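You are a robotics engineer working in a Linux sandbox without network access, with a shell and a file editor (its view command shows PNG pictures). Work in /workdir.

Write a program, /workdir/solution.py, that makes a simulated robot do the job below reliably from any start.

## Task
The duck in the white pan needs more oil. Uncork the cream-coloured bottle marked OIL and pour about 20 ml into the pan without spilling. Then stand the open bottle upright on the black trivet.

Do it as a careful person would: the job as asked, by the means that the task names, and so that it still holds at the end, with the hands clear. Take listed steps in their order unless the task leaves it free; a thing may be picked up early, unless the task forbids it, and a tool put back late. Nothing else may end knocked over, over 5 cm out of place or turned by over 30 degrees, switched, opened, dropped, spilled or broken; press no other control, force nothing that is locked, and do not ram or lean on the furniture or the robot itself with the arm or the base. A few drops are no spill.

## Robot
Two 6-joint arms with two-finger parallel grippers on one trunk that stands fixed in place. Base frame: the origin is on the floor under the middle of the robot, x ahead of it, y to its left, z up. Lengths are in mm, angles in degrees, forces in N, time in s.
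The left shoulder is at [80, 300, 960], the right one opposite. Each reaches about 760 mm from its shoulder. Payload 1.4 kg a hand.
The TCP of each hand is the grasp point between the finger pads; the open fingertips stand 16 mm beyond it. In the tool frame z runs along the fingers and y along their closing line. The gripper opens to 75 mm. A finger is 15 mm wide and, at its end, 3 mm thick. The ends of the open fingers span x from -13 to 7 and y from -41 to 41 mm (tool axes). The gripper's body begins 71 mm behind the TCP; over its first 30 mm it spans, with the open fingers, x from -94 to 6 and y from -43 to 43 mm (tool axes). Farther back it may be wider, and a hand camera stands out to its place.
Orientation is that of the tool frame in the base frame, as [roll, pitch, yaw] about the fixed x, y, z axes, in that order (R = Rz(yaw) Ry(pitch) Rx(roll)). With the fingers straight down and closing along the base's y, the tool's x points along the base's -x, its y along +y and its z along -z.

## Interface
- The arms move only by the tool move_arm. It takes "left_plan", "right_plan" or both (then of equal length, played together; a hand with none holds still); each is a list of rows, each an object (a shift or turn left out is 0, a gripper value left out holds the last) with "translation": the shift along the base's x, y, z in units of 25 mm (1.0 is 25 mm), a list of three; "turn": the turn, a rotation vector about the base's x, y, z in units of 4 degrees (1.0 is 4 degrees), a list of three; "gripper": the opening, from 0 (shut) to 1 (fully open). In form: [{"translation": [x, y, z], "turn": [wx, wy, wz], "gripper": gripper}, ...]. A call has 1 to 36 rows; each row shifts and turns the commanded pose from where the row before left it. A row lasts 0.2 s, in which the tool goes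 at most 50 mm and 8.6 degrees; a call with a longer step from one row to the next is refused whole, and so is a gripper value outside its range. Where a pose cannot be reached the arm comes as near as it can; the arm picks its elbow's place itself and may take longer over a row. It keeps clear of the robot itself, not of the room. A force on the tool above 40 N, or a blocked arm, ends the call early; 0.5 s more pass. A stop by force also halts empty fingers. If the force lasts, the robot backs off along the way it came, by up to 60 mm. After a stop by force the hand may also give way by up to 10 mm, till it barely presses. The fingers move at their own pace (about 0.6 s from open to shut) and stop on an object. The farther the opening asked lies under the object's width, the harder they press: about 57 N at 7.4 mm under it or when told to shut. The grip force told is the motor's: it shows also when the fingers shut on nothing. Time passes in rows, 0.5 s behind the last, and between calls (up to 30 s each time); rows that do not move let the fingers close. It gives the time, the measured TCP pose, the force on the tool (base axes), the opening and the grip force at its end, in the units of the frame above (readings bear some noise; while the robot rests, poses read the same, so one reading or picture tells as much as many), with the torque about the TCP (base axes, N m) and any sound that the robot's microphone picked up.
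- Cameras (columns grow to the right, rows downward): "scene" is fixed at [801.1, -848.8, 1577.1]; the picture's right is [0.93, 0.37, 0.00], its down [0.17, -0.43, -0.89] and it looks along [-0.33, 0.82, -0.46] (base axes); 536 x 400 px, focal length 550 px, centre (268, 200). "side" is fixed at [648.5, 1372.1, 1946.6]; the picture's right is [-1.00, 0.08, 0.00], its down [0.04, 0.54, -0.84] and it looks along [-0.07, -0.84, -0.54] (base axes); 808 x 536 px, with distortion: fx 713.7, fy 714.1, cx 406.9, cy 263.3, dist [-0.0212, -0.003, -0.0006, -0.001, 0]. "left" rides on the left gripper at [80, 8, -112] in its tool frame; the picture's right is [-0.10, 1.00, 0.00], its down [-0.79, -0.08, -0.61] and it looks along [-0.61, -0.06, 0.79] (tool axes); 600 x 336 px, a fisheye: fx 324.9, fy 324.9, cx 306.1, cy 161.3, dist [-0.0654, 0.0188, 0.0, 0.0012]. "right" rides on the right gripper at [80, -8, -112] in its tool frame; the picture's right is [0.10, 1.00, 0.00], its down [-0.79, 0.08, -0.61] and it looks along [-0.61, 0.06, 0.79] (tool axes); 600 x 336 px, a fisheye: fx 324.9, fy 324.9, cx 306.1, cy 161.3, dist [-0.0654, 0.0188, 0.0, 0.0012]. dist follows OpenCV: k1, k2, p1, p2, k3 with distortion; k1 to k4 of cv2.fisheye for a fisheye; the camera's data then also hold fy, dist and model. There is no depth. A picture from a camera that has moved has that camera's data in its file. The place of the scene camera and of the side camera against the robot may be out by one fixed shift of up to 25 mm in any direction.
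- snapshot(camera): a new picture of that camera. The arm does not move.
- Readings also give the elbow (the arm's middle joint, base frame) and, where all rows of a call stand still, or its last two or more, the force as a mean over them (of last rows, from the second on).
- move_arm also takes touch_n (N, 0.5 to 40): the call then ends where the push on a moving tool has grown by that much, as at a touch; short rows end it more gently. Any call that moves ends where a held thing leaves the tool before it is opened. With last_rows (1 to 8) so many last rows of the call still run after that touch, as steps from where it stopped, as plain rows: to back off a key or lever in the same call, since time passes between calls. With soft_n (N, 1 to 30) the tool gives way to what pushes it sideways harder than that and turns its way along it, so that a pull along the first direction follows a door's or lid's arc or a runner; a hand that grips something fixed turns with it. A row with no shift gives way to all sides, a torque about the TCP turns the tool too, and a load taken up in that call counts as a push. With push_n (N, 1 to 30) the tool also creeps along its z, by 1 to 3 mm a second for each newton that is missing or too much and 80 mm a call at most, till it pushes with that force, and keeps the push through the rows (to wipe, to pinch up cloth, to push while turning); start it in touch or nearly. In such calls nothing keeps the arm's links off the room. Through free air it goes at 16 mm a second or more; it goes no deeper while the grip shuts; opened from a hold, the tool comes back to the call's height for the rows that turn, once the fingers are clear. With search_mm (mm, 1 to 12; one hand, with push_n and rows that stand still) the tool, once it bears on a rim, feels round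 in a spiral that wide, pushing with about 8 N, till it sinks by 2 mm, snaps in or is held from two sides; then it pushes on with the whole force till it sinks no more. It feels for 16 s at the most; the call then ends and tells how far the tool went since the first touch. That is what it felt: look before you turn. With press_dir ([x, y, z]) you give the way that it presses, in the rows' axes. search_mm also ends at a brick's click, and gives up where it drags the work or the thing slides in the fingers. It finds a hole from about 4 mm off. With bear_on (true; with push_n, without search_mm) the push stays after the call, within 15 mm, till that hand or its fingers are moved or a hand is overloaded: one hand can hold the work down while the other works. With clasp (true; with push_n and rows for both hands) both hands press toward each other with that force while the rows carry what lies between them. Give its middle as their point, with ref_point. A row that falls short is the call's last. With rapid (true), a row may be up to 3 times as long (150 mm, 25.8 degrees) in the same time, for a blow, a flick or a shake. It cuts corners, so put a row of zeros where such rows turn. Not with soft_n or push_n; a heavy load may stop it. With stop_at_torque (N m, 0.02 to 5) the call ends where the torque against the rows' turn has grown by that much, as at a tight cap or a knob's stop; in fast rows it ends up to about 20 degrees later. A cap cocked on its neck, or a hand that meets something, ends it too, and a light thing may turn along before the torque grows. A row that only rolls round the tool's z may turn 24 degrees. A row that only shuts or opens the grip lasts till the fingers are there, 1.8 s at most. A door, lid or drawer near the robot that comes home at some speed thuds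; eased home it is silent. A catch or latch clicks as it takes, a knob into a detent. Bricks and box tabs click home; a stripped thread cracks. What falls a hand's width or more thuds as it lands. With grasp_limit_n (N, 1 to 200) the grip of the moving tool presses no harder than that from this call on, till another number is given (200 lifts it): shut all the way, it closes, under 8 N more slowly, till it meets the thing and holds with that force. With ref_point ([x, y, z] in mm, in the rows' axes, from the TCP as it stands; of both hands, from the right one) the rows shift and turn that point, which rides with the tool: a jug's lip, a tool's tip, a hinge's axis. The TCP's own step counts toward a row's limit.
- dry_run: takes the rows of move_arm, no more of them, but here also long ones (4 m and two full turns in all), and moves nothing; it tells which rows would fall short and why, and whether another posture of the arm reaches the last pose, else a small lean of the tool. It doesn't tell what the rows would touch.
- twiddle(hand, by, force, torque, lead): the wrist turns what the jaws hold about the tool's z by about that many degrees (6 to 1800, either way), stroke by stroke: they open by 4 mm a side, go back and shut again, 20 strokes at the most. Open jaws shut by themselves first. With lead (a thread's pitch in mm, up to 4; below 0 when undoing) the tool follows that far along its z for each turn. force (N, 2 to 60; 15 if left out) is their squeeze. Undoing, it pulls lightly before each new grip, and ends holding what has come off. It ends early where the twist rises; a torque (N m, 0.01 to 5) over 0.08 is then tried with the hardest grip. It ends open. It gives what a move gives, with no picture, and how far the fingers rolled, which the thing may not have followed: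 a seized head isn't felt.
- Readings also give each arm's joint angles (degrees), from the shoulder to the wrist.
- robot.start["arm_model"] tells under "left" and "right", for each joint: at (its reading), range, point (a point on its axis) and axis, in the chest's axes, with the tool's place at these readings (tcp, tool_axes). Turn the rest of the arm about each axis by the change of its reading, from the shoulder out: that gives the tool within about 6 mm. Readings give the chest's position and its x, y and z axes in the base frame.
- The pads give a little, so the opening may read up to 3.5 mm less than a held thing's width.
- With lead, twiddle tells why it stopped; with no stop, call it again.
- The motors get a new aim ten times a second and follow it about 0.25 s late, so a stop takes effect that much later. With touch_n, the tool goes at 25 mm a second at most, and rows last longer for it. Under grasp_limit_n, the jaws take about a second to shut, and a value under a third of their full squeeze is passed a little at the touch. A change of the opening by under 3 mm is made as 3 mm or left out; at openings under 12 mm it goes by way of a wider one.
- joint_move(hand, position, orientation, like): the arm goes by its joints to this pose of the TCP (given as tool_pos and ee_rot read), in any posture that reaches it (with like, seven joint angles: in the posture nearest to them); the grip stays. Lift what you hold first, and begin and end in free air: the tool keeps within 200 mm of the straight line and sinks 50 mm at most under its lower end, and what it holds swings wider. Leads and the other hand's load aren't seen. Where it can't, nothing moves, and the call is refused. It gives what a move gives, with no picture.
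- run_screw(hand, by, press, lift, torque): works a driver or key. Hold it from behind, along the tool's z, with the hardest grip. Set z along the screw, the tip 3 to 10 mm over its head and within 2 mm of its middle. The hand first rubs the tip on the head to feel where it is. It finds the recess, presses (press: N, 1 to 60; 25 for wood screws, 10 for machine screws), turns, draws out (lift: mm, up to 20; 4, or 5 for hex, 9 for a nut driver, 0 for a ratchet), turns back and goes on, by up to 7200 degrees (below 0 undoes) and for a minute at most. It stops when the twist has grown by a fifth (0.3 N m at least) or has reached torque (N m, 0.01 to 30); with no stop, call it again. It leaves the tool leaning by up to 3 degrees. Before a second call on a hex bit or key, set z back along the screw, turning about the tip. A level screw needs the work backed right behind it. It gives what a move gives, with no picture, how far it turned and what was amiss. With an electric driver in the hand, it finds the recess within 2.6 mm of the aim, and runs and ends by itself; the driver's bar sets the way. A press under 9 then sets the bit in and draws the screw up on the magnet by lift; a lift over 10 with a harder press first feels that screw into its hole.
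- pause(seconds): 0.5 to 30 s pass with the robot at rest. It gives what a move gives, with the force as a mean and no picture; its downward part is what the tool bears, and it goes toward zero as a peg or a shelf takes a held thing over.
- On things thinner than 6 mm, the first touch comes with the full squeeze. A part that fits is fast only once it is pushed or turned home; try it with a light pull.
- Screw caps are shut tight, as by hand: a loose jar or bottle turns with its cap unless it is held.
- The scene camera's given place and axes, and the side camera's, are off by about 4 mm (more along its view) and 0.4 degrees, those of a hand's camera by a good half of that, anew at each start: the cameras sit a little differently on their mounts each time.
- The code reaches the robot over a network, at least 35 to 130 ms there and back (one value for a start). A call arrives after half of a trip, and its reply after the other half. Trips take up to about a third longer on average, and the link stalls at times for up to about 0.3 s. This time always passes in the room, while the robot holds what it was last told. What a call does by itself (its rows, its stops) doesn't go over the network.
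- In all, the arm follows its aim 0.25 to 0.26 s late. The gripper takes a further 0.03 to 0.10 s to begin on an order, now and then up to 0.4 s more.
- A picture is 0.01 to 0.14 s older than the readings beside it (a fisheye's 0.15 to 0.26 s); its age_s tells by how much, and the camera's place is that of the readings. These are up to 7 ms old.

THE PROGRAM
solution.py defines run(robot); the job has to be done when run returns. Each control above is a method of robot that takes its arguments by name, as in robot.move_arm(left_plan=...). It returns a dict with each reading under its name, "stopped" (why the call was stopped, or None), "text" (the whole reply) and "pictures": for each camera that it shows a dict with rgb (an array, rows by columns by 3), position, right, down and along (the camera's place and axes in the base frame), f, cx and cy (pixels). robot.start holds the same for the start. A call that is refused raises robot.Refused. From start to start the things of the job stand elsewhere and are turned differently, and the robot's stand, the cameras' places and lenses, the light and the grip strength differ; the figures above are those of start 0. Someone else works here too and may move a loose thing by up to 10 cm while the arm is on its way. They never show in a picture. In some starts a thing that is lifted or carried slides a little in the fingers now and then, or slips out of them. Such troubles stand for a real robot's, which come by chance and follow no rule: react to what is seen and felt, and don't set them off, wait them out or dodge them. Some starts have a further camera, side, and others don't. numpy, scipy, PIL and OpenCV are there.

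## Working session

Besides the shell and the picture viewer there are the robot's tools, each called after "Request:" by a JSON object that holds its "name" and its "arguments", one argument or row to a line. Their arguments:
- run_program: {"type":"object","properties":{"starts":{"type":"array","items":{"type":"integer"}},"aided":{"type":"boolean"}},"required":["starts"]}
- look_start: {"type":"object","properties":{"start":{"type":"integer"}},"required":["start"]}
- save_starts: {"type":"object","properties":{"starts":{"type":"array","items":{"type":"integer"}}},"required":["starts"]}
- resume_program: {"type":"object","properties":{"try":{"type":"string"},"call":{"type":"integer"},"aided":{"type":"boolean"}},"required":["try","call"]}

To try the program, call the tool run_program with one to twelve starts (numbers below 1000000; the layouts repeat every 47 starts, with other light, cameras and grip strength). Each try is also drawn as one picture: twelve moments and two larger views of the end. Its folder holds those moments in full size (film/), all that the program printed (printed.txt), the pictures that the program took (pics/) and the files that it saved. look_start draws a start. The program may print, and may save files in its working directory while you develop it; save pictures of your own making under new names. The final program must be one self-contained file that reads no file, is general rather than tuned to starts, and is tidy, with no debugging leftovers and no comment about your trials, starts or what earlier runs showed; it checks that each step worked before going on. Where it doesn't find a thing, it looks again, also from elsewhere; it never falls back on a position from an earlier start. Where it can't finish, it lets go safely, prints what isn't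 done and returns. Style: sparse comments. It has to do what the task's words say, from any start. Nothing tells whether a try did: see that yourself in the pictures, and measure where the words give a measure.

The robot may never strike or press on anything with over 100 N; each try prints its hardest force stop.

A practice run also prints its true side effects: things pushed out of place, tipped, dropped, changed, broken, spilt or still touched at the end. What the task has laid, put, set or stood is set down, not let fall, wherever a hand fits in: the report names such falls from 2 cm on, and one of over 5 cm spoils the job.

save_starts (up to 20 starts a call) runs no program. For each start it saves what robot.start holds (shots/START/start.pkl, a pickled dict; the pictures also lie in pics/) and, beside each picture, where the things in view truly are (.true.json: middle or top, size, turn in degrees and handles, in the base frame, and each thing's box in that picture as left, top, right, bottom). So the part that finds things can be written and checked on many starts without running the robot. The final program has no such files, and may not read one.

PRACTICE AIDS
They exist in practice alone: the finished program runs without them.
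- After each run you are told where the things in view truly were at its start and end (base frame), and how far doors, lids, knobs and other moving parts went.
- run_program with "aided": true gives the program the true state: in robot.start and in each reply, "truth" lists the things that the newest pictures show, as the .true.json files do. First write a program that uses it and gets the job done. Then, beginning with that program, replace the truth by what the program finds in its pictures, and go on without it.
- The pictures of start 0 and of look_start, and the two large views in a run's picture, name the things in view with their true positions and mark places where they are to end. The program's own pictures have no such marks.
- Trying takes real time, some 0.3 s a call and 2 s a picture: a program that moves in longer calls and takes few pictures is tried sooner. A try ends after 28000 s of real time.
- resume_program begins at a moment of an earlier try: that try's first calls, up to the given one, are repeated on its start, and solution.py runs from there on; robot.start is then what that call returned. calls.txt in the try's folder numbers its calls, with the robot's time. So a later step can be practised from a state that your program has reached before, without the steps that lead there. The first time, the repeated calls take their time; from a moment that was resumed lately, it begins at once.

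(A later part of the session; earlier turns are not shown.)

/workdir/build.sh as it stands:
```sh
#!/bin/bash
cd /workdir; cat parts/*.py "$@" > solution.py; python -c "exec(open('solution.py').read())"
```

Request:
{"name": "run_program", "arguments": {
  "starts": [1300,1301,1302,1303,1304,1305,1306,1307,1308,1309,1310,1311]
}}

```text
start 1300: the program ran to its end; ended at 162 s after 108 calls; force stops 0; side effects: spilled 85 ml or g; oil is still touched; something was spilt; picture: runs/134_start1300/film.png
truly, at the start (base frame, mm): oil bottle middle [501.0, -173.0, 976.0], turned 82.0 degrees; shallow casserole pan middle [820.0, -210.0, 934.0], turned -90.0 degrees; trivet top [472.0, -9.0, 918.0], turned 147.0 degrees; cork stopper middle [501.0, -173.0, 1055.0], turned 82.0 degrees; trivet middle [472.0, -9.0, 909.0], turned 147.0 degrees; middle zone key middle [674.0, -295.0, 905.0], slid to -0.0 (shut 0.0, open 2.0); right zone key middle [674.0, -350.0, 905.0], slid to -0.0 (shut 0.0, open 2.0); left zone key middle [674.0, -240.0, 905.0], slid to -0.0 (shut 0.0, open 2.0); plus key middle [674.0, -175.0, 905.0], slid to -0.0 (shut 0.0, open 2.0); top drawer unit drawer middle [690.0, 250.0, 777.0], slid to 0.0 (shut 0.0, open 635.0); minus key middle [674.0, -135.0, 905.0], slid to -0.0 (shut 0.0, open 2.0); duck piece middle [715.0, -236.0, 921.0], turned -90.0 degrees; hob power key middle [674.0, -90.0, 905.0], slid to -0.0 (shut 0.0, open 2.0); duck piece middle [730.0, -290.0, 921.0], turned -90.0 degrees; top pan drawer unit pan drawer middle [689.0, -450.0, 776.0], slid to 0.0 (shut 0.0, open 635.0); duck piece middle [735.0, -207.0, 919.0], turned -90.0 degrees
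truly, at the end (base frame, mm): oil bottle middle [507.0, -230.0, 1087.0], turned 89.0 degrees; shallow casserole pan middle [820.0, -210.0, 934.0], turned -90.0 degrees; trivet top [472.0, -9.0, 918.0], turned 147.0 degrees; left zone key middle [674.0, -240.0, 905.0], slid to -0.0 (shut 0.0, open 2.0); plus key middle [674.0, -175.0, 905.0], slid to -0.0 (shut 0.0, open 2.0); middle zone key middle [674.0, -295.0, 905.0], slid to -0.0 (shut 0.0, open 2.0); cork stopper middle [483.0, 194.0, 913.0], turned -103.0 degrees; minus key middle [674.0, -135.0, 905.0], slid to -0.0 (shut 0.0, open 2.0); duck piece middle [715.0, -236.0, 921.0], turned -90.0 degrees; right zone key middle [674.0, -350.0, 905.0], slid to -0.0 (shut 0.0, open 2.0); trivet middle [472.0, -9.0, 909.0], turned 147.0 degrees; duck piece middle [718.0, -146.0, 924.0], turned -90.0 degrees; duck piece middle [735.0, -207.0, 919.0], turned -90.0 degrees; hob power key middle [674.0, -90.0, 905.0], slid to -0.0 (shut 0.0, open 2.0); duck piece middle [730.0, -290.0, 921.0], turned -90.0 degrees; duck piece middle [740.0, -254.0, 923.0], turned -90.0 degrees
truly, parts that move: middle zone key slides from 0 (shut) to 2 (open) mm: -0 at the start, -0 to -0 on the way, -0 at the end; right zone key slides from 0 (shut) to 2 (open) mm: -0 at the start, -0 to -0 on the way, -0 at the end; left zone key slides from 0 (shut) to 2 (open) mm: -0 at the start, -0 to -0 on the way, -0 at the end; plus key slides from 0 (shut) to 2 (open) mm: -0 at the start, -0 to -0 on the way, -0 at the end; top drawer unit drawer slides from 0 (shut) to 635 (open) mm: 0 at the start, 0 to 0 on the way, 0 at the end; minus key slides from 0 (shut) to 2 (open) mm: -0 at the start, -0 to -0 on the way, -0 at the end; hob power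 key slides from 0 (shut) to 2 (open) mm: -0 at the start, -0 to -0 on the way, -0 at the end; top pan drawer unit pan drawer slides from 0 (shut) to 635 (open) mm: 0 at the start, 0 to 0 on the way, 0 at the end
gap 48.4 grip 83 dumped at 116 tilts []

start 1301: the program ran to its end; ended at 135 s after 85 calls; force stops 0; side effects: spilled 97 ml or g; oil is still touched; something was spilt; picture: runs/134_start1301/film.png
truly, at the start (base frame, mm): oil bottle middle [437.0, -170.0, 976.0], turned -99.0 degrees; shallow casserole pan middle [770.0, -160.0, 934.0], turned -90.0 degrees; trivet top [459.0, 35.0, 918.0], turned 96.0 degrees; trivet middle [459.0, 35.0, 909.0], turned 96.0 degrees; cork stopper middle [437.0, -170.0, 1055.0], turned -99.0 degrees; top drawer unit drawer middle [640.0, 300.0, 777.0], slid to 0.0 (shut 0.0, open 635.0); steel mixing bowl middle [715.0, 350.0, 950.0], turned -90.0 degrees; right zone key middle [624.0, -300.0, 905.0], slid to -0.0 (shut 0.0, open 2.0); middle zone key middle [624.0, -245.0, 905.0], slid to -0.0 (shut 0.0, open 2.0)
truly, at the end (base frame, mm): oil bottle middle [511.0, -229.0, 1083.0], turned -89.0 degrees; shallow casserole pan middle [770.0, -160.0, 934.0], turned -90.0 degrees; trivet top [459.0, 35.0, 918.0], turned 96.0 degrees; middle zone key middle [624.0, -245.0, 905.0], slid to -0.0 (shut 0.0, open 2.0); left zone key middle [624.0, -190.0, 905.0], slid to -0.0 (shut 0.0, open 2.0); right zone key middle [624.0, -300.0, 905.0], slid to -0.0 (shut 0.0, open 2.0); duck piece middle [665.0, -186.0, 921.0], turned -90.0 degrees; duck piece middle [680.0, -240.0, 921.0], turned -90.0 degrees; plus key middle [624.0, -125.0, 905.0], slid to -0.0 (shut 0.0, open 2.0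); duck piece middle [690.0, -204.0, 923.0], turned -90.0 degrees; duck piece middle [685.0, -157.0, 919.0], turned -90.0 degrees; duck piece middle [704.0, -258.0, 924.0], turned -90.0 degrees; duck piece middle [704.0, -220.0, 920.0], turned -90.0 degrees; minus key middle [624.0, -85.0, 905.0], slid to -0.0 (shut 0.0, open 2.0); duck piece middle [668.0, -96.0, 924.0], turned -90.0 degrees; duck piece middle [709.0, -173.0, 918.0], turned -90.0 degrees
truly, parts that move: top drawer unit drawer slides from 0 (shut) to 635 (open) mm: 0 at the start, 0 to 0 on the way, 0 at the end; right zone key slides from 0 (shut) to 2 (open) mm: -0 at the start, -0 to -0 on the way, -0 at the end; middle zone key slides from 0 (shut) to 2 (open) mm: -0 at the start, -0 to -0 on the way, -0 at the end; left zone key slides from 0 (shut) to 2 (open) mm: -0 at the start, -0 to -0 on the way, -0 at the end; plus key slides from 0 (shut) to 2 (open) mm: -0 at the start, -0 to -0 on the way, -0 at the end; minus key slides from 0 (shut) to 2 (open) mm: -0 at the start, -0 to -0 on the way, -0 at the end; hob power key slides from 0 (shut) to 2 (open) mm: -0 at the start, -0 to -0 on the way, -0 at the end
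gap 48.5 grip 83 dumped at 112 tilts []

start 1302: the program ran to its end; ended at 120 s after 76 calls; force stops 0; side effects: spilled 101 ml or g; oil is still touched; something was spilt; picture: runs/134_start1302/film.png
truly, at the start (base frame, mm): oil bottle middle [429.0, -200.0, 976.0], turned 85.0 degrees; shallow casserole pan middle [820.0, -210.0, 934.0], turned -90.0 degrees; trivet top [490.0, -19.0, 918.0], turned 127.0 degrees; cork stopper middle [429.0, -200.0, 1055.0], turned 85.0 degrees; trivet middle [490.0, -19.0, 909.0], turned 127.0 degrees; middle zone key middle [674.0, -295.0, 905.0], slid to -0.0 (shut 0.0, open 2.0); right zone key middle [674.0, -350.0, 905.0], slid to -0.0 (shut 0.0, open 2.0); left zone key middle [674.0, -240.0, 905.0], slid to -0.0 (shut 0.0, open 2.0); plus key middle [674.0, -175.0, 905.0], slid to -0.0 (shut 0.0, open 2.0); top drawer unit drawer middle [690.0, 250.0, 777.0], slid to 0.0 (shut 0.0, open 635.0); minus key middle [674.0, -135.0, 905.0], slid to -0.0 (shut 0.0, open 2.0); duck piece middle [715.0, -236.0, 921.0], turned -90.0 degrees; top pan drawer unit pan drawer middle [689.0, -450.0, 776.0], slid to 0.0 (shut 0.0, open 635.0); duck piece middle [730.0, -290.0, 921.0], turned -90.0 degrees; hob power key middle [674.0, -90.0, 905.0], slid to -0.0 (shut 0.0, open 2.0); duck piece middle [735.0, -207.0, 919.0], turned -90.0 degrees
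truly, at the end (base frame, mm): oil bottle middle [502.0, -227.0, 1104.0], turned 86.0 degrees; shallow casserole pan middle [820.0, -210.0, 934.0], turned -90.0 degrees; trivet top [490.0, -19.0, 918.0], turned 127.0 degrees; cork stopper middle [496.0, 180.0, 913.0], turned -105.0 degrees; left zone key middle [674.0, -240.0, 905.0], slid to -0.0 (shut 0.0, open 2.0); plus key middle [674.0, -175.0, 905.0], slid to -0.0 (shut 0.0, open 2.0); middle zone key middle [674.0, -295.0, 905.0], slid to -0.0 (shut 0.0, open 2.0); trivet middle [490.0, -19.0, 909.0], turned 127.0 degrees; minus key middle [674.0, -135.0, 905.0], slid to -0.0 (shut 0.0, open 2.0); duck piece middle [715.0, -236.0, 921.0], turned -90.0 degrees; right zone key middle [674.0, -350.0, 905.0], slid to -0.0 (shut 0.0, open 2.0); duck piece middle [718.0, -146.0, 924.0], turned -90.0 degrees; duck piece middle [735.0, -207.0, 919.0], turned -90.0 degrees; hob power key middle [674.0, -90.0, 905.0], slid to -0.0 (shut 0.0, open 2.0); duck piece middle [730.0, -290.0, 921.0], turned -90.0 degrees; duck piece middle [740.0, -254.0, 923.0], turned -90.0 degrees
truly, parts that move: middle zone key slides from 0 (shut) to 2 (open) mm: -0 at the start, -0 to -0 on the way, -0 at the end; right zone key slides from 0 (shut) to 2 (open) mm: -0 at the start, -0 to -0 on the way, -0 at the end; left zone key slides from 0 (shut) to 2 (open) mm: -0 at the start, -0 to -0 on the way, -0 at the end; plus key slides from 0 (shut) to 2 (open) mm: -0 at the start, -0 to -0 on the way, -0 at the end; top drawer unit drawer slides from 0 (shut) to 635 (open) mm: 0 at the start, 0 to 0 on the way, 0 at the end; minus key slides from 0 (shut) to 2 (open) mm: -0 at the start, -0 to -0 on the way, -0 at the end; top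 pan drawer unit pan drawer slides from 0 (shut) to 635 (open) mm: 0 at the start, 0 to 0 on the way, 0 at the end; hob power key slides from 0 (shut) to 2 (open) mm: -0 at the start, -0 to -0 on the way, -0 at the end
gap 48.5 grip 79 dumped at 118 tilts []

start 1303: the program ran to its end; ended at 154 s after 105 calls; force stops 0; side effects: spilled 92 ml or g; oil is still touched; something was spilt; picture: runs/134_start1303/film.png
truly, at the start (base frame, mm): oil bottle middle [393.0, -119.0, 976.0], turned 109.0 degrees; shallow casserole pan middle [770.0, -60.0, 934.0], turned -90.0 degrees; trivet top [419.0, 214.0, 918.0], turned -81.0 degrees; trivet middle [419.0, 214.0, 909.0], turned -81.0 degrees; cork stopper middle [393.0, -119.0, 1055.0], turned 109.0 degrees; hob power key middle [624.0, 60.0, 905.0], slid to -0.0 (shut 0.0, open 2.0); top drawer unit drawer middle [640.0, 400.0, 777.0], slid to 0.0 (shut 0.0, open 635.0); slotted turner middle [758.0, 267.0, 916.0], turned -2.0 degrees; steel mixing bowl middle [715.0, 450.0, 950.0], turned -90.0 degrees
truly, at the end (base frame, mm): oil bottle middle [501.0, -223.0, 1103.0], turned 101.0 degrees; shallow casserole pan middle [770.0, -60.0, 934.0], turned -90.0 degrees; trivet top [419.0, 214.0, 918.0], turned -81.0 degrees; right zone key middle [624.0, -200.0, 905.0], slid to -0.0 (shut 0.0, open 2.0); middle zone key middle [624.0, -145.0, 905.0], slid to -0.0 (shut 0.0, open 2.0); duck piece middle [680.0, -140.0, 921.0], turned -90.0 degrees; left zone key middle [624.0, -90.0, 905.0], slid to -0.0 (shut 0.0, open 2.0); duck piece middle [704.0, -158.0, 924.0], turned -90.0 degrees; duck piece middle [665.0, -86.0, 921.0], turned -90.0 degrees; trivet middle [419.0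, 214.0, 909.0], turned -81.0 degrees; duck piece middle [690.0, -104.0, 923.0], turned -90.0 degrees; duck piece middle [720.0, -168.0, 921.0], turned -90.0 degrees; duck piece middle [704.0, -120.0, 920.0], turned -90.0 degrees; duck piece middle [728.0, -144.0, 922.0], turned -90.0 degrees; plus key middle [624.0, -25.0, 905.0], slid to -0.0 (shut 0.0, open 2.0); cork stopper middle [421.0, 419.0, 913.0], turned -72.0 degrees
truly, parts that move: hob power key slides from 0 (shut) to 2 (open) mm: -0 at the start, -0 to -0 on the way, -0 at the end; top drawer unit drawer slides from 0 (shut) to 635 (open) mm: 0 at the start, 0 to 0 on the way, 0 at the end; right zone key slides from 0 (shut) to 2 (open) mm: -0 at the start, -0 to -0 on the way, -0 at the end; middle zone key slides from 0 (shut) to 2 (open) mm: -0 at the start, -0 to -0 on the way, -0 at the end; left zone key slides from 0 (shut) to 2 (open) mm: -0 at the start, -0 to -0 on the way, -0 at the end; plus key slides from 0 (shut) to 2 (open) mm: -0 at the start, -0 to -0 on the way, -0 at the end; minus key slides from 0 (shut) to 2 (open) mm: -0 at the start, -0 to -0 on the way, -0 at the end
gap 48.5 grip 89 dumped at 112 tilts []

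start 1304: the program ran to its end; ended at 134 s after 86 calls; force stops 0; side effects: spilled 97 ml or g; oil is still touched; something was spilt; picture: runs/134_start1304/film.png
truly, at the start (base frame, mm): oil bottle middle [408.0, -40.0, 976.0], turned -123.0 degrees; shallow casserole pan middle [770.0, -60.0, 934.0], turned -90.0 degrees; trivet top [445.0, 139.0, 918.0], turned 101.0 degrees; trivet middle [445.0, 139.0, 909.0], turned 101.0 degrees; cork stopper middle [408.0, -40.0, 1055.0], turned -123.0 degrees; hob power key middle [624.0, 60.0, 905.0], slid to -0.0 (shut 0.0, open 2.0); top drawer unit drawer middle [640.0, 400.0, 777.0], slid to 0.0 (shut 0.0, open 635.0); slotted turner middle [758.0, 267.0, 916.0], turned -2.0 degrees; minus key middle [624.0, 15.0, 905.0], slid to -0.0 (shut 0.0, open 2.0); steel mixing bowl middle [715.0, 450.0, 950.0], turned -90.0 degrees
truly, at the end (base frame, mm): oil bottle middle [505.0, -223.0, 1094.0], turned -171.0 degrees; shallow casserole pan middle [770.0, -60.0, 934.0], turned -90.0 degrees; trivet top [445.0, 139.0, 918.0], turned 101.0 degrees; right zone key middle [624.0, -200.0, 905.0], slid to -0.0 (shut 0.0, open 2.0); middle zone key middle [624.0, -145.0, 905.0], slid to -0.0 (shut 0.0, open 2.0); duck piece middle [680.0, -140.0, 921.0], turned -90.0 degrees; left zone key middle [624.0, -90.0, 905.0], slid to -0.0 (shut 0.0, open 2.0); duck piece middle [704.0, -158.0, 924.0], turned -90.0 degrees; duck piece middle [665.0, -86.0, 921.0], turned -90.0 degrees; trivet middle [445.0, 139.0, 909.0], turned 101.0 degrees; duck piece middle [690.0, -104.0, 923.0], turned -90.0 degrees; duck piece middle [720.0, -168.0, 921.0], turned -90.0 degrees; duck piece middle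 [704.0, -120.0, 920.0], turned -90.0 degrees; cork stopper middle [460.0, 350.0, 913.0], turned 6.0 degrees; duck piece middle [728.0, -144.0, 922.0], turned -90.0 degrees; plus key middle [624.0, -25.0, 905.0], slid to -0.0 (shut 0.0, open 2.0)
truly, parts that move: hob power key slides from 0 (shut) to 2 (open) mm: -0 at the start, -0 to -0 on the way, -0 at the end; top drawer unit drawer slides from 0 (shut) to 635 (open) mm: 0 at the start, 0 to 0 on the way, 0 at the end; minus key slides from 0 (shut) to 2 (open) mm: -0 at the start, -0 to -0 on the way, -0 at the end; middle zone key slides from 0 (shut) to 2 (open) mm: -0 at the start, -0 to -0 on the way, -0 at the end; right zone key slides from 0 (shut) to 2 (open) mm: -0 at the start, -0 to -0 on the way, -0 at the end; left zone key slides from 0 (shut) to 2 (open) mm: -0 at the start, -0 to -0 on the way, -0 at the end; plus key slides from 0 (shut) to 2 (open) mm: -0 at the start, -0 to -0 on the way, -0 at the end; top pan drawer unit pan drawer slides from 0 (shut) to 635 (open) mm: 0 at the start, 0 to 0 on the way, 0 at the end
gap 42.7 grip 86 dumped at 106 tilts []

start 1305: the program ran to its end; ended at 122 s after 81 calls; force stops 0; side effects: spilled 78 ml or g; oil is still touched; something was spilt; picture: runs/134_start1305/film.png
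truly, at the start (base frame, mm): oil bottle middle [426.0, -131.0, 976.0], turned 23.0 degrees; shallow casserole pan middle [770.0, -60.0, 934.0], turned -90.0 degrees; trivet top [450.0, 193.0, 918.0], turned 164.0 degrees; trivet middle [450.0, 193.0, 909.0], turned 164.0 degrees; cork stopper middle [426.0, -131.0, 1055.0], turned 23.0 degrees; hob power key middle [624.0, 60.0, 905.0], slid to -0.0 (shut 0.0, open 2.0); top drawer unit drawer middle [640.0, 400.0, 777.0], slid to 0.0 (shut 0.0, open 635.0); slotted turner middle [758.0, 267.0, 916.0], turned -2.0 degrees; steel mixing bowl middle [715.0, 450.0, 950.0], turned -90.0 degrees; minus key middle [624.0, 15.0, 905.0], slid to -0.0 (shut 0.0, open 2.0)
truly, at the end (base frame, mm): oil bottle middle [509.0, -222.0, 1098.0], turned 14.0 degrees; shallow casserole pan middle [770.0, -60.0, 934.0], turned -90.0 degrees; trivet top [450.0, 193.0, 918.0], turned 164.0 degrees; right zone key middle [624.0, -200.0, 905.0], slid to -0.0 (shut 0.0, open 2.0); middle zone key middle [624.0, -145.0, 905.0], slid to -0.0 (shut 0.0, open 2.0); duck piece middle [680.0, -140.0, 921.0], turned -90.0 degrees; left zone key middle [624.0, -90.0, 905.0], slid to -0.0 (shut 0.0, open 2.0); duck piece middle [704.0, -158.0, 924.0], turned -90.0 degrees; trivet middle [450.0, 193.0, 909.0], turned 164.0 degrees; duck piece middle [665.0, -86.0, 921.0], turned -90.0 degrees; duck piece middle [690.0, -104.0, 923.0], turned -90.0 degrees; duck piece middle [704.0, -120.0, 920.0], turned -90.0 degrees; cork stopper middle [464.0, 401.0, 913.0], turned -166.0 degrees; duck piece middle [728.0, -144.0, 922.0], turned -90.0 degrees; plus key middle [624.0, -25.0, 905.0], slid to -0.0 (shut 0.0, open 2.0); duck piece middle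 [685.0, -57.0, 919.0], turned -90.0 degrees
truly, parts that move: hob power key slides from 0 (shut) to 2 (open) mm: -0 at the start, -0 to -0 on the way, -0 at the end; top drawer unit drawer slides from 0 (shut) to 635 (open) mm: 0 at the start, 0 to 0 on the way, 0 at the end; minus key slides from 0 (shut) to 2 (open) mm: -0 at the start, -0 to -0 on the way, -0 at the end; right zone key slides from 0 (shut) to 2 (open) mm: -0 at the start, -0 to -0 on the way, -0 at the end; middle zone key slides from 0 (shut) to 2 (open) mm: -0 at the start, -0 to -0 on the way, -0 at the end; left zone key slides from 0 (shut) to 2 (open) mm: -0 at the start, -0 to -0 on the way, -0 at the end; plus key slides from 0 (shut) to 2 (open) mm: -0 at the start, -0 to -0 on the way, -0 at the end
gap 42.5 grip 82 dumped at 113 tilts []

start 1306: the program ran to its end; ended at 126 s after 81 calls; force stops 0; side effects: spilled 93 ml or g; oil is still touched; something was spilt; picture: runs/134_start1306/film.png
truly, at the start (base frame, mm): oil bottle middle [486.0, -66.0, 976.0], turned 179.0 degrees; shallow casserole pan middle [770.0, -60.0, 934.0], turned -90.0 degrees; trivet top [422.0, 216.0, 918.0], turned -169.0 degrees; trivet middle [422.0, 216.0, 909.0], turned -169.0 degrees; cork stopper middle [486.0, -66.0, 1055.0], turned 179.0 degrees; hob power key middle [624.0, 60.0, 905.0], slid to -0.0 (shut 0.0, open 2.0); top drawer unit drawer middle [640.0, 400.0, 777.0], slid to 0.0 (shut 0.0, open 635.0); slotted turner middle [758.0, 267.0, 916.0], turned -2.0 degrees; steel mixing bowl middle [715.0, 450.0, 950.0], turned -90.0 degrees; minus key middle [624.0, 15.0, 905.0], slid to -0.0 (shut 0.0, open 2.0)
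truly, at the end (base frame, mm): oil bottle middle [508.0, -224.0, 1096.0], turned -167.0 degrees; shallow casserole pan middle [770.0, -60.0, 934.0], turned -90.0 degrees; trivet top [422.0, 216.0, 918.0], turned -169.0 degrees; right zone key middle [624.0, -200.0, 905.0], slid to -0.0 (shut 0.0, open 2.0); middle zone key middle [624.0, -145.0, 905.0], slid to -0.0 (shut 0.0, open 2.0); duck piece middle [680.0, -140.0, 921.0], turned -90.0 degrees; left zone key middle [624.0, -90.0, 905.0], slid to -0.0 (shut 0.0, open 2.0); duck piece middle [704.0, -158.0, 924.0], turned -90.0 degrees; trivet middle [422.0, 216.0, 909.0], turned -169.0 degrees; duck piece middle [665.0, -86.0, 921.0], turned -90.0 degrees; duck piece middle [690.0, -104.0, 923.0], turned -90.0 degrees; duck piece middle [720.0, -168.0, 921.0], turned -90.0 degrees; duck piece middle [704.0, -120.0, 920.0], turned -90.0 degrees; duck piece middle [728.0, -144.0, 922.0], turned -90.0 degrees; plus key middle [624.0, -25.0, 905.0], slid to -0.0 (shut 0.0, open 2.0); duck piece middle [685.0, -57.0, 919.0], turned -90.0 degrees
truly, parts that move: hob power key slides from 0 (shut) to 2 (open) mm: -0 at the start, -0 to -0 on the way, -0 at the end; top drawer unit drawer slides from 0 (shut) to 635 (open) mm: 0 at the start, 0 to 0 on the way, 0 at the end; minus key slides from 0 (shut) to 2 (open) mm: -0 at the start, -0 to -0 on the way, -0 at the end; middle zone key slides from 0 (shut) to 2 (open) mm: -0 at the start, -0 to -0 on the way, -0 at the end; left zone key slides from 0 (shut) to 2 (open) mm: -0 at the start, -0 to -0 on the way, -0 at the end; right zone key slides from 0 (shut) to 2 (open) mm: -0 at the start, -0 to -0 on the way, -0 at the end; plus key slides from 0 (shut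) to 2 (open) mm: -0 at the start, -0 to -0 on the way, -0 at the end
gap 42.9 grip 84 dumped at 113 tilts []

start 1307: the program ran to its end; ended at 130 s after 84 calls; force stops 0; side effects: spilled 93 ml or g; oil is still touched; something was spilt; picture: runs/134_start1307/film.png
truly, at the start (base frame, mm): oil bottle middle [573.0, -110.0, 976.0], turned 11.0 degrees; shallow casserole pan middle [770.0, -60.0, 934.0], turned -90.0 degrees; trivet top [478.0, 61.0, 918.0], turned -164.0 degrees; trivet middle [478.0, 61.0, 909.0], turned -164.0 degrees; hob power key middle [624.0, 60.0, 905.0], slid to -0.0 (shut 0.0, open 2.0); top drawer unit drawer middle [640.0, 400.0, 777.0], slid to 0.0 (shut 0.0, open 635.0); slotted turner middle [758.0, 267.0, 916.0], turned -2.0 degrees; steel mixing bowl middle [715.0, 450.0, 950.0], turned -90.0 degrees; minus key middle [624.0, 15.0, 905.0], slid to -0.0 (shut 0.0, open 2.0)
truly, at the end (base frame, mm): oil bottle middle [506.0, -222.0, 1111.0], turned 13.0 degrees; shallow casserole pan middle [770.0, -60.0, 934.0], turned -90.0 degrees; trivet top [478.0, 61.0, 918.0], turned -164.0 degrees; right zone key middle [624.0, -200.0, 905.0], slid to -0.0 (shut 0.0, open 2.0); middle zone key middle [624.0, -145.0, 905.0], slid to -0.0 (shut 0.0, open 2.0); cork stopper middle [512.0, 282.0, 913.0], turned -178.0 degrees; trivet middle [478.0, 61.0, 909.0], turned -164.0 degrees; duck piece middle [680.0, -140.0, 921.0], turned -90.0 degrees; left zone key middle [624.0, -90.0, 905.0], slid to -0.0 (shut 0.0, open 2.0); duck piece middle [704.0, -158.0, 924.0], turned -90.0 degrees; duck piece middle [665.0, -86.0, 921.0], turned -90.0 degrees; duck piece middle [690.0, -104.0, 923.0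], turned -90.0 degrees; duck piece middle [720.0, -168.0, 921.0], turned -90.0 degrees; duck piece middle [704.0, -120.0, 920.0], turned -90.0 degrees; duck piece middle [728.0, -144.0, 922.0], turned -90.0 degrees; plus key middle [624.0, -25.0, 905.0], slid to -0.0 (shut 0.0, open 2.0)
truly, parts that move: hob power key slides from 0 (shut) to 2 (open) mm: -0 at the start, -0 to -0 on the way, -0 at the end; top drawer unit drawer slides from 0 (shut) to 635 (open) mm: 0 at the start, 0 to 0 on the way, 0 at the end; minus key slides from 0 (shut) to 2 (open) mm: -0 at the start, -0 to -0 on the way, -0 at the end; middle zone key slides from 0 (shut) to 2 (open) mm: -0 at the start, -0 to -0 on the way, -0 at the end; right zone key slides from 0 (shut) to 2 (open) mm: -0 at the start, -0 to -0 on the way, -0 at the end; left zone key slides from 0 (shut) to 2 (open) mm: -0 at the start, -0 to -0 on the way, -0 at the end; plus key slides from 0 (shut) to 2 (open) mm: -0 at the start, -0 to -0 on the way, -0 at the end
gap 42.6 grip 86 dumped at 110 tilts []

start 1308: the program ran to its end; ended at 119 s after 75 calls; force stops 0; side effects: spilled 102 ml or g; oil is still touched; something was spilt; picture: runs/134_start1308/film.png
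truly, at the start (base frame, mm): oil bottle middle [507.0, -112.0, 976.0], turned 134.0 degrees; shallow casserole pan middle [770.0, -60.0, 934.0], turned -90.0 degrees; trivet top [469.0, 82.0, 918.0], turned 85.0 degrees; trivet middle [469.0, 82.0, 909.0], turned 85.0 degrees; hob power key middle [624.0, 60.0, 905.0], slid to -0.0 (shut 0.0, open 2.0); top drawer unit drawer middle [640.0, 400.0, 777.0], slid to 0.0 (shut 0.0, open 635.0); cork stopper middle [507.0, -112.0, 1055.0], turned 134.0 degrees; slotted turner middle [758.0, 267.0, 916.0], turned -2.0 degrees; steel mixing bowl middle [715.0, 450.0, 950.0], turned -90.0 degrees; minus key middle [624.0, 15.0, 905.0], slid to -0.0 (shut 0.0, open 2.0)
truly, at the end (base frame, mm): oil bottle middle [504.0, -225.0, 1090.0], turned 100.0 degrees; shallow casserole pan middle [770.0, -60.0, 934.0], turned -90.0 degrees; trivet top [469.0, 82.0, 918.0], turned 85.0 degrees; right zone key middle [624.0, -200.0, 905.0], slid to -0.0 (shut 0.0, open 2.0); middle zone key middle [624.0, -145.0, 905.0], slid to -0.0 (shut 0.0, open 2.0); duck piece middle [680.0, -140.0, 921.0], turned -90.0 degrees; left zone key middle [624.0, -90.0, 905.0], slid to -0.0 (shut 0.0, open 2.0); cork stopper middle [484.0, 282.0, 913.0], turned -91.0 degrees; duck piece middle [704.0, -158.0, 924.0], turned -90.0 degrees; duck piece middle [665.0, -86.0, 921.0], turned -90.0 degrees; trivet middle [469.0, 82.0, 909.0], turned 85.0 degrees; duck piece middle [690.0, -104.0, 923.0], turned -90.0 degrees; duck piece middle [720.0, -168.0, 921.0], turned -90.0 degrees; duck piece middle [704.0, -120.0, 920.0], turned -90.0 degrees; duck piece middle [728.0, -144.0, 922.0], turned -90.0 degrees; plus key middle [624.0, -25.0,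 905.0], slid to -0.0 (shut 0.0, open 2.0)
truly, parts that move: hob power key slides from 0 (shut) to 2 (open) mm: -0 at the start, -0 to -0 on the way, -0 at the end; top drawer unit drawer slides from 0 (shut) to 635 (open) mm: 0 at the start, 0 to 0 on the way, 0 at the end; minus key slides from 0 (shut) to 2 (open) mm: -0 at the start, -0 to -0 on the way, -0 at the end; right zone key slides from 0 (shut) to 2 (open) mm: -0 at the start, -0 to -0 on the way, -0 at the end; middle zone key slides from 0 (shut) to 2 (open) mm: -0 at the start, -0 to -0 on the way, -0 at the end; left zone key slides from 0 (shut) to 2 (open) mm: -0 at the start, -0 to -0 on the way, -0 at the end; plus key slides from 0 (shut) to 2 (open) mm: -0 at the start, -0 to -0 on the way, -0 at the end
gap 48.4 grip 87 dumped at 111 tilts []

start 1309: the program ran to its end; ended at 148 s after 99 calls; force stops 0; side effects: spilled 99 ml or g; oil is still touched; something was spilt; picture: runs/134_start1309/film.png
truly, at the start (base frame, mm): oil bottle middle [426.0, -53.0, 976.0], turned -26.0 degrees; shallow casserole pan middle [770.0, -10.0, 934.0], turned -90.0 degrees; trivet top [404.0, 234.0, 918.0], turned -9.0 degrees; trivet middle [404.0, 234.0, 909.0], turned -9.0 degrees; cork stopper middle [426.0, -53.0, 1055.0], turned -26.0 degrees; hob power key middle [624.0, 110.0, 905.0], slid to -0.0 (shut 0.0, open 2.0); minus key middle [624.0, 65.0, 905.0], slid to -0.0 (shut 0.0, open 2.0); slotted turner middle [758.0, 317.0, 916.0], turned -2.0 degrees; plus key middle [624.0, 25.0, 905.0], slid to -0.0 (shut 0.0, open 2.0); top drawer unit drawer middle [640.0, 450.0, 777.0], slid to 0.0 (shut 0.0, open 635.0)
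truly, at the end (base frame, mm): oil bottle middle [505.0, -219.0, 1094.0], turned -73.0 degrees; shallow casserole pan middle [770.0, -10.0, 934.0], turned -90.0 degrees; trivet top [404.0, 234.0, 918.0], turned -9.0 degrees; right zone key middle [624.0, -150.0, 905.0], slid to -0.0 (shut 0.0, open 2.0); middle zone key middle [624.0, -95.0, 905.0], slid to -0.0 (shut 0.0, open 2.0); trivet middle [404.0, 234.0, 909.0], turned -9.0 degrees; duck piece middle [680.0, -90.0, 921.0], turned -90.0 degrees; duck piece middle [704.0, -108.0, 924.0], turned -90.0 degrees; left zone key middle [624.0, -40.0, 905.0], slid to -0.0 (shut 0.0, open 2.0); duck piece middle [720.0, -118.0, 921.0], turned -90.0 degrees; duck piece middle [665.0, -36.0, 921.0], turned -90.0 degrees; duck piece middle [690.0, -54.0, 923.0], turned -90.0 degrees; duck piece middle [704.0, -70.0, 920.0], turned -90.0 degrees; spoon rest middle [743.0, -225.0, 915.0], turned -89.0 degrees; duck piece middle [728.0, -94.0, 922.0], turned -90.0 degrees; cork stopper middle [424.0, 461.0, 912.0], turned 88.0 degrees
truly, parts that move: hob power key slides from 0 (shut) to 2 (open) mm: -0 at the start, -0 to -0 on the way, -0 at the end; minus key slides from 0 (shut) to 2 (open) mm: -0 at the start, -0 to -0 on the way, -0 at the end; plus key slides from 0 (shut) to 2 (open) mm: -0 at the start, -0 to -0 on the way, -0 at the end; top drawer unit drawer slides from 0 (shut) to 635 (open) mm: 0 at the start, 0 to 0 on the way, 0 at the end; right zone key slides from 0 (shut) to 2 (open) mm: -0 at the start, -0 to -0 on the way, -0 at the end; middle zone key slides from 0 (shut) to 2 (open) mm: -0 at the start, -0 to -0 on the way, -0 at the end; left zone key slides from 0 (shut) to 2 (open) mm: -0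 at the start, -0 to -0 on the way, -0 at the end; top pan drawer unit pan drawer slides from 0 (shut) to 635 (open) mm: 0 at the start, 0 to 0 on the way, 0 at the end
gap 48.3 grip 91 dumped at 106 tilts []

start 1310: the program ran to its end; ended at 129 s after 78 calls; force stops 0; side effects: spilled 100 ml or g; oil is still touched; something was spilt; picture: runs/134_start1310/film.png
truly, at the start (base frame, mm): oil bottle middle [495.0, -110.0, 976.0], turned 134.0 degrees; shallow casserole pan middle [770.0, -160.0, 934.0], turned -90.0 degrees; trivet top [432.0, 129.0, 918.0], turned -164.0 degrees; trivet middle [432.0, 129.0, 909.0], turned -164.0 degrees; steel mixing bowl middle [715.0, 350.0, 950.0], turned -90.0 degrees; top drawer unit drawer middle [640.0, 300.0, 777.0], slid to 0.0 (shut 0.0, open 635.0); cork stopper middle [495.0, -110.0, 1055.0], turned 134.0 degrees; right zone key middle [624.0, -300.0, 905.0], slid to -0.0 (shut 0.0, open 2.0)
truly, at the end (base frame, mm): oil bottle middle [501.0, -226.0, 1094.0], turned 91.0 degrees; shallow casserole pan middle [770.0, -160.0, 934.0], turned -90.0 degrees; trivet top [432.0, 129.0, 918.0], turned -164.0 degrees; middle zone key middle [624.0, -245.0, 905.0], slid to -0.0 (shut 0.0, open 2.0); left zone key middle [624.0, -190.0, 905.0], slid to -0.0 (shut 0.0, open 2.0); right zone key middle [624.0, -300.0, 905.0], slid to -0.0 (shut 0.0, open 2.0); duck piece middle [665.0, -186.0, 921.0], turned -90.0 degrees; plus key middle [624.0, -125.0, 905.0], slid to -0.0 (shut 0.0, open 2.0); duck piece middle [680.0, -240.0, 921.0], turned -90.0 degrees; duck piece middle [690.0, -204.0, 923.0], turned -90.0 degrees; duck piece middle [685.0, -157.0, 919.0], turned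 -90.0 degrees; duck piece middle [704.0, -258.0, 924.0], turned -90.0 degrees; minus key middle [624.0, -85.0, 905.0], slid to -0.0 (shut 0.0, open 2.0); duck piece middle [704.0, -220.0, 920.0], turned -90.0 degrees; duck piece middle [668.0, -96.0, 924.0], turned -90.0 degrees; trivet middle [432.0, 129.0, 909.0], turned -164.0 degrees
truly, parts that move: top drawer unit drawer slides from 0 (shut) to 635 (open) mm: 0 at the start, 0 to 0 on the way, 0 at the end; right zone key slides from 0 (shut) to 2 (open) mm: -0 at the start, -0 to -0 on the way, -0 at the end; left zone key slides from 0 (shut) to 2 (open) mm: -0 at the start, -0 to -0 on the way, -0 at the end; plus key slides from 0 (shut) to 2 (open) mm: -0 at the start, -0 to -0 on the way, -0 at the end; middle zone key slides from 0 (shut) to 2 (open) mm: -0 at the start, -0 to -0 on the way, -0 at the end; minus key slides from 0 (shut) to 2 (open) mm: -0 at the start, -0 to -0 on the way, -0 at the end; hob power key slides from 0 (shut) to 2 (open) mm: -0 at the start, -0 to -0 on the way, -0 at the end
gap 48.4 grip 87 dumped at 114 tilts []

start 1311: the program ran to its end; ended at 122 s after 77 calls; force stops 0; side effects: spilled 98 ml or g; oil is still touched; something was spilt; picture: runs/134_start1311/film.png
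truly, at the start (base frame, mm): oil bottle middle [477.0, -104.0, 976.0], turned -32.0 degrees; shallow casserole pan middle [770.0, -60.0, 934.0], turned -90.0 degrees; trivet top [440.0, 187.0, 918.0], turned 89.0 degrees; trivet middle [440.0, 187.0, 909.0], turned 89.0 degrees; hob power key middle [624.0, 60.0, 905.0], slid to -0.0 (shut 0.0, open 2.0); cork stopper middle [477.0, -104.0, 1055.0], turned -32.0 degrees; top drawer unit drawer middle [640.0, 400.0, 777.0], slid to 0.0 (shut 0.0, open 635.0); slotted turner middle [758.0, 267.0, 916.0], turned -2.0 degrees; steel mixing bowl middle [715.0, 450.0, 950.0], turned -90.0 degrees
truly, at the end (base frame, mm): oil bottle middle [499.0, -222.0, 1116.0], turned -81.0 degrees; shallow casserole pan middle [770.0, -60.0, 934.0], turned -90.0 degrees; trivet top [440.0, 187.0, 918.0], turned 89.0 degrees; right zone key middle [624.0, -200.0, 905.0], slid to -0.0 (shut 0.0, open 2.0); middle zone key middle [624.0, -145.0, 905.0], slid to -0.0 (shut 0.0, open 2.0); trivet middle [440.0, 187.0, 909.0], turned 89.0 degrees; left zone key middle [624.0, -90.0, 905.0], slid to -0.0 (shut 0.0, open 2.0); duck piece middle [680.0, -140.0, 921.0], turned -90.0 degrees; duck piece middle [704.0, -158.0, 924.0], turned -90.0 degrees; duck piece middle [665.0, -86.0, 921.0], turned -90.0 degrees; cork stopper middle [455.0, 392.0, 913.0], turned 99.0 degrees; duck piece middle [690.0, -104.0, 923.0], turned -90.0 degrees; duck piece middle [720.0, -168.0, 921.0], turned -90.0 degrees; duck piece middle [704.0, -120.0, 920.0], turned -90.0 degrees; duck piece middle [728.0, -144.0, 922.0], turned -90.0 degrees; plus key middle [624.0, -25.0, 905.0], slid to -0.0 (shut 0.0, open 2.0)
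truly, parts that move: hob power key slides from 0 (shut) to 2 (open) mm: -0 at the start, -0 to -0 on the way, -0 at the end; top drawer unit drawer slides from 0 (shut) to 635 (open) mm: 0 at the start, 0 to 0 on the way, 0 at the end; right zone key slides from 0 (shut) to 2 (open) mm: -0 at the start, -0 to -0 on the way, -0 at the end; middle zone key slides from 0 (shut) to 2 (open) mm: -0 at the start, -0 to -0 on the way, -0 at the end; left zone key slides from 0 (shut) to 2 (open) mm: -0 at the start, -0 to -0 on the way, -0 at the end; plus key slides from 0 (shut) to 2 (open) mm: -0 at the start, -0 to -0 on the way, -0 at the end; minus key slides from 0 (shut) to 2 (open) mm: -0 at the start, -0 to -0 on the way, -0 at the end
gap 48.6 grip 87 dumped at 108 tilts []
```

```bash
cd /workdir; ./build.sh; cmp solution.py dev/solution_129.py && echo clean
```

```text
clean
```

```bash
cd /workdir; ./build.sh; cmp solution.py dev/solution_129.py && echo same; wc -l solution.py; ls; ls -d tries/* | tail -5
```

```text
same
1166 solution.py
build.sh
dev
parts
pics
runs
shots
solution.py
start0
t29.pklls: cannot access 'tries/*': No such file or directory
```

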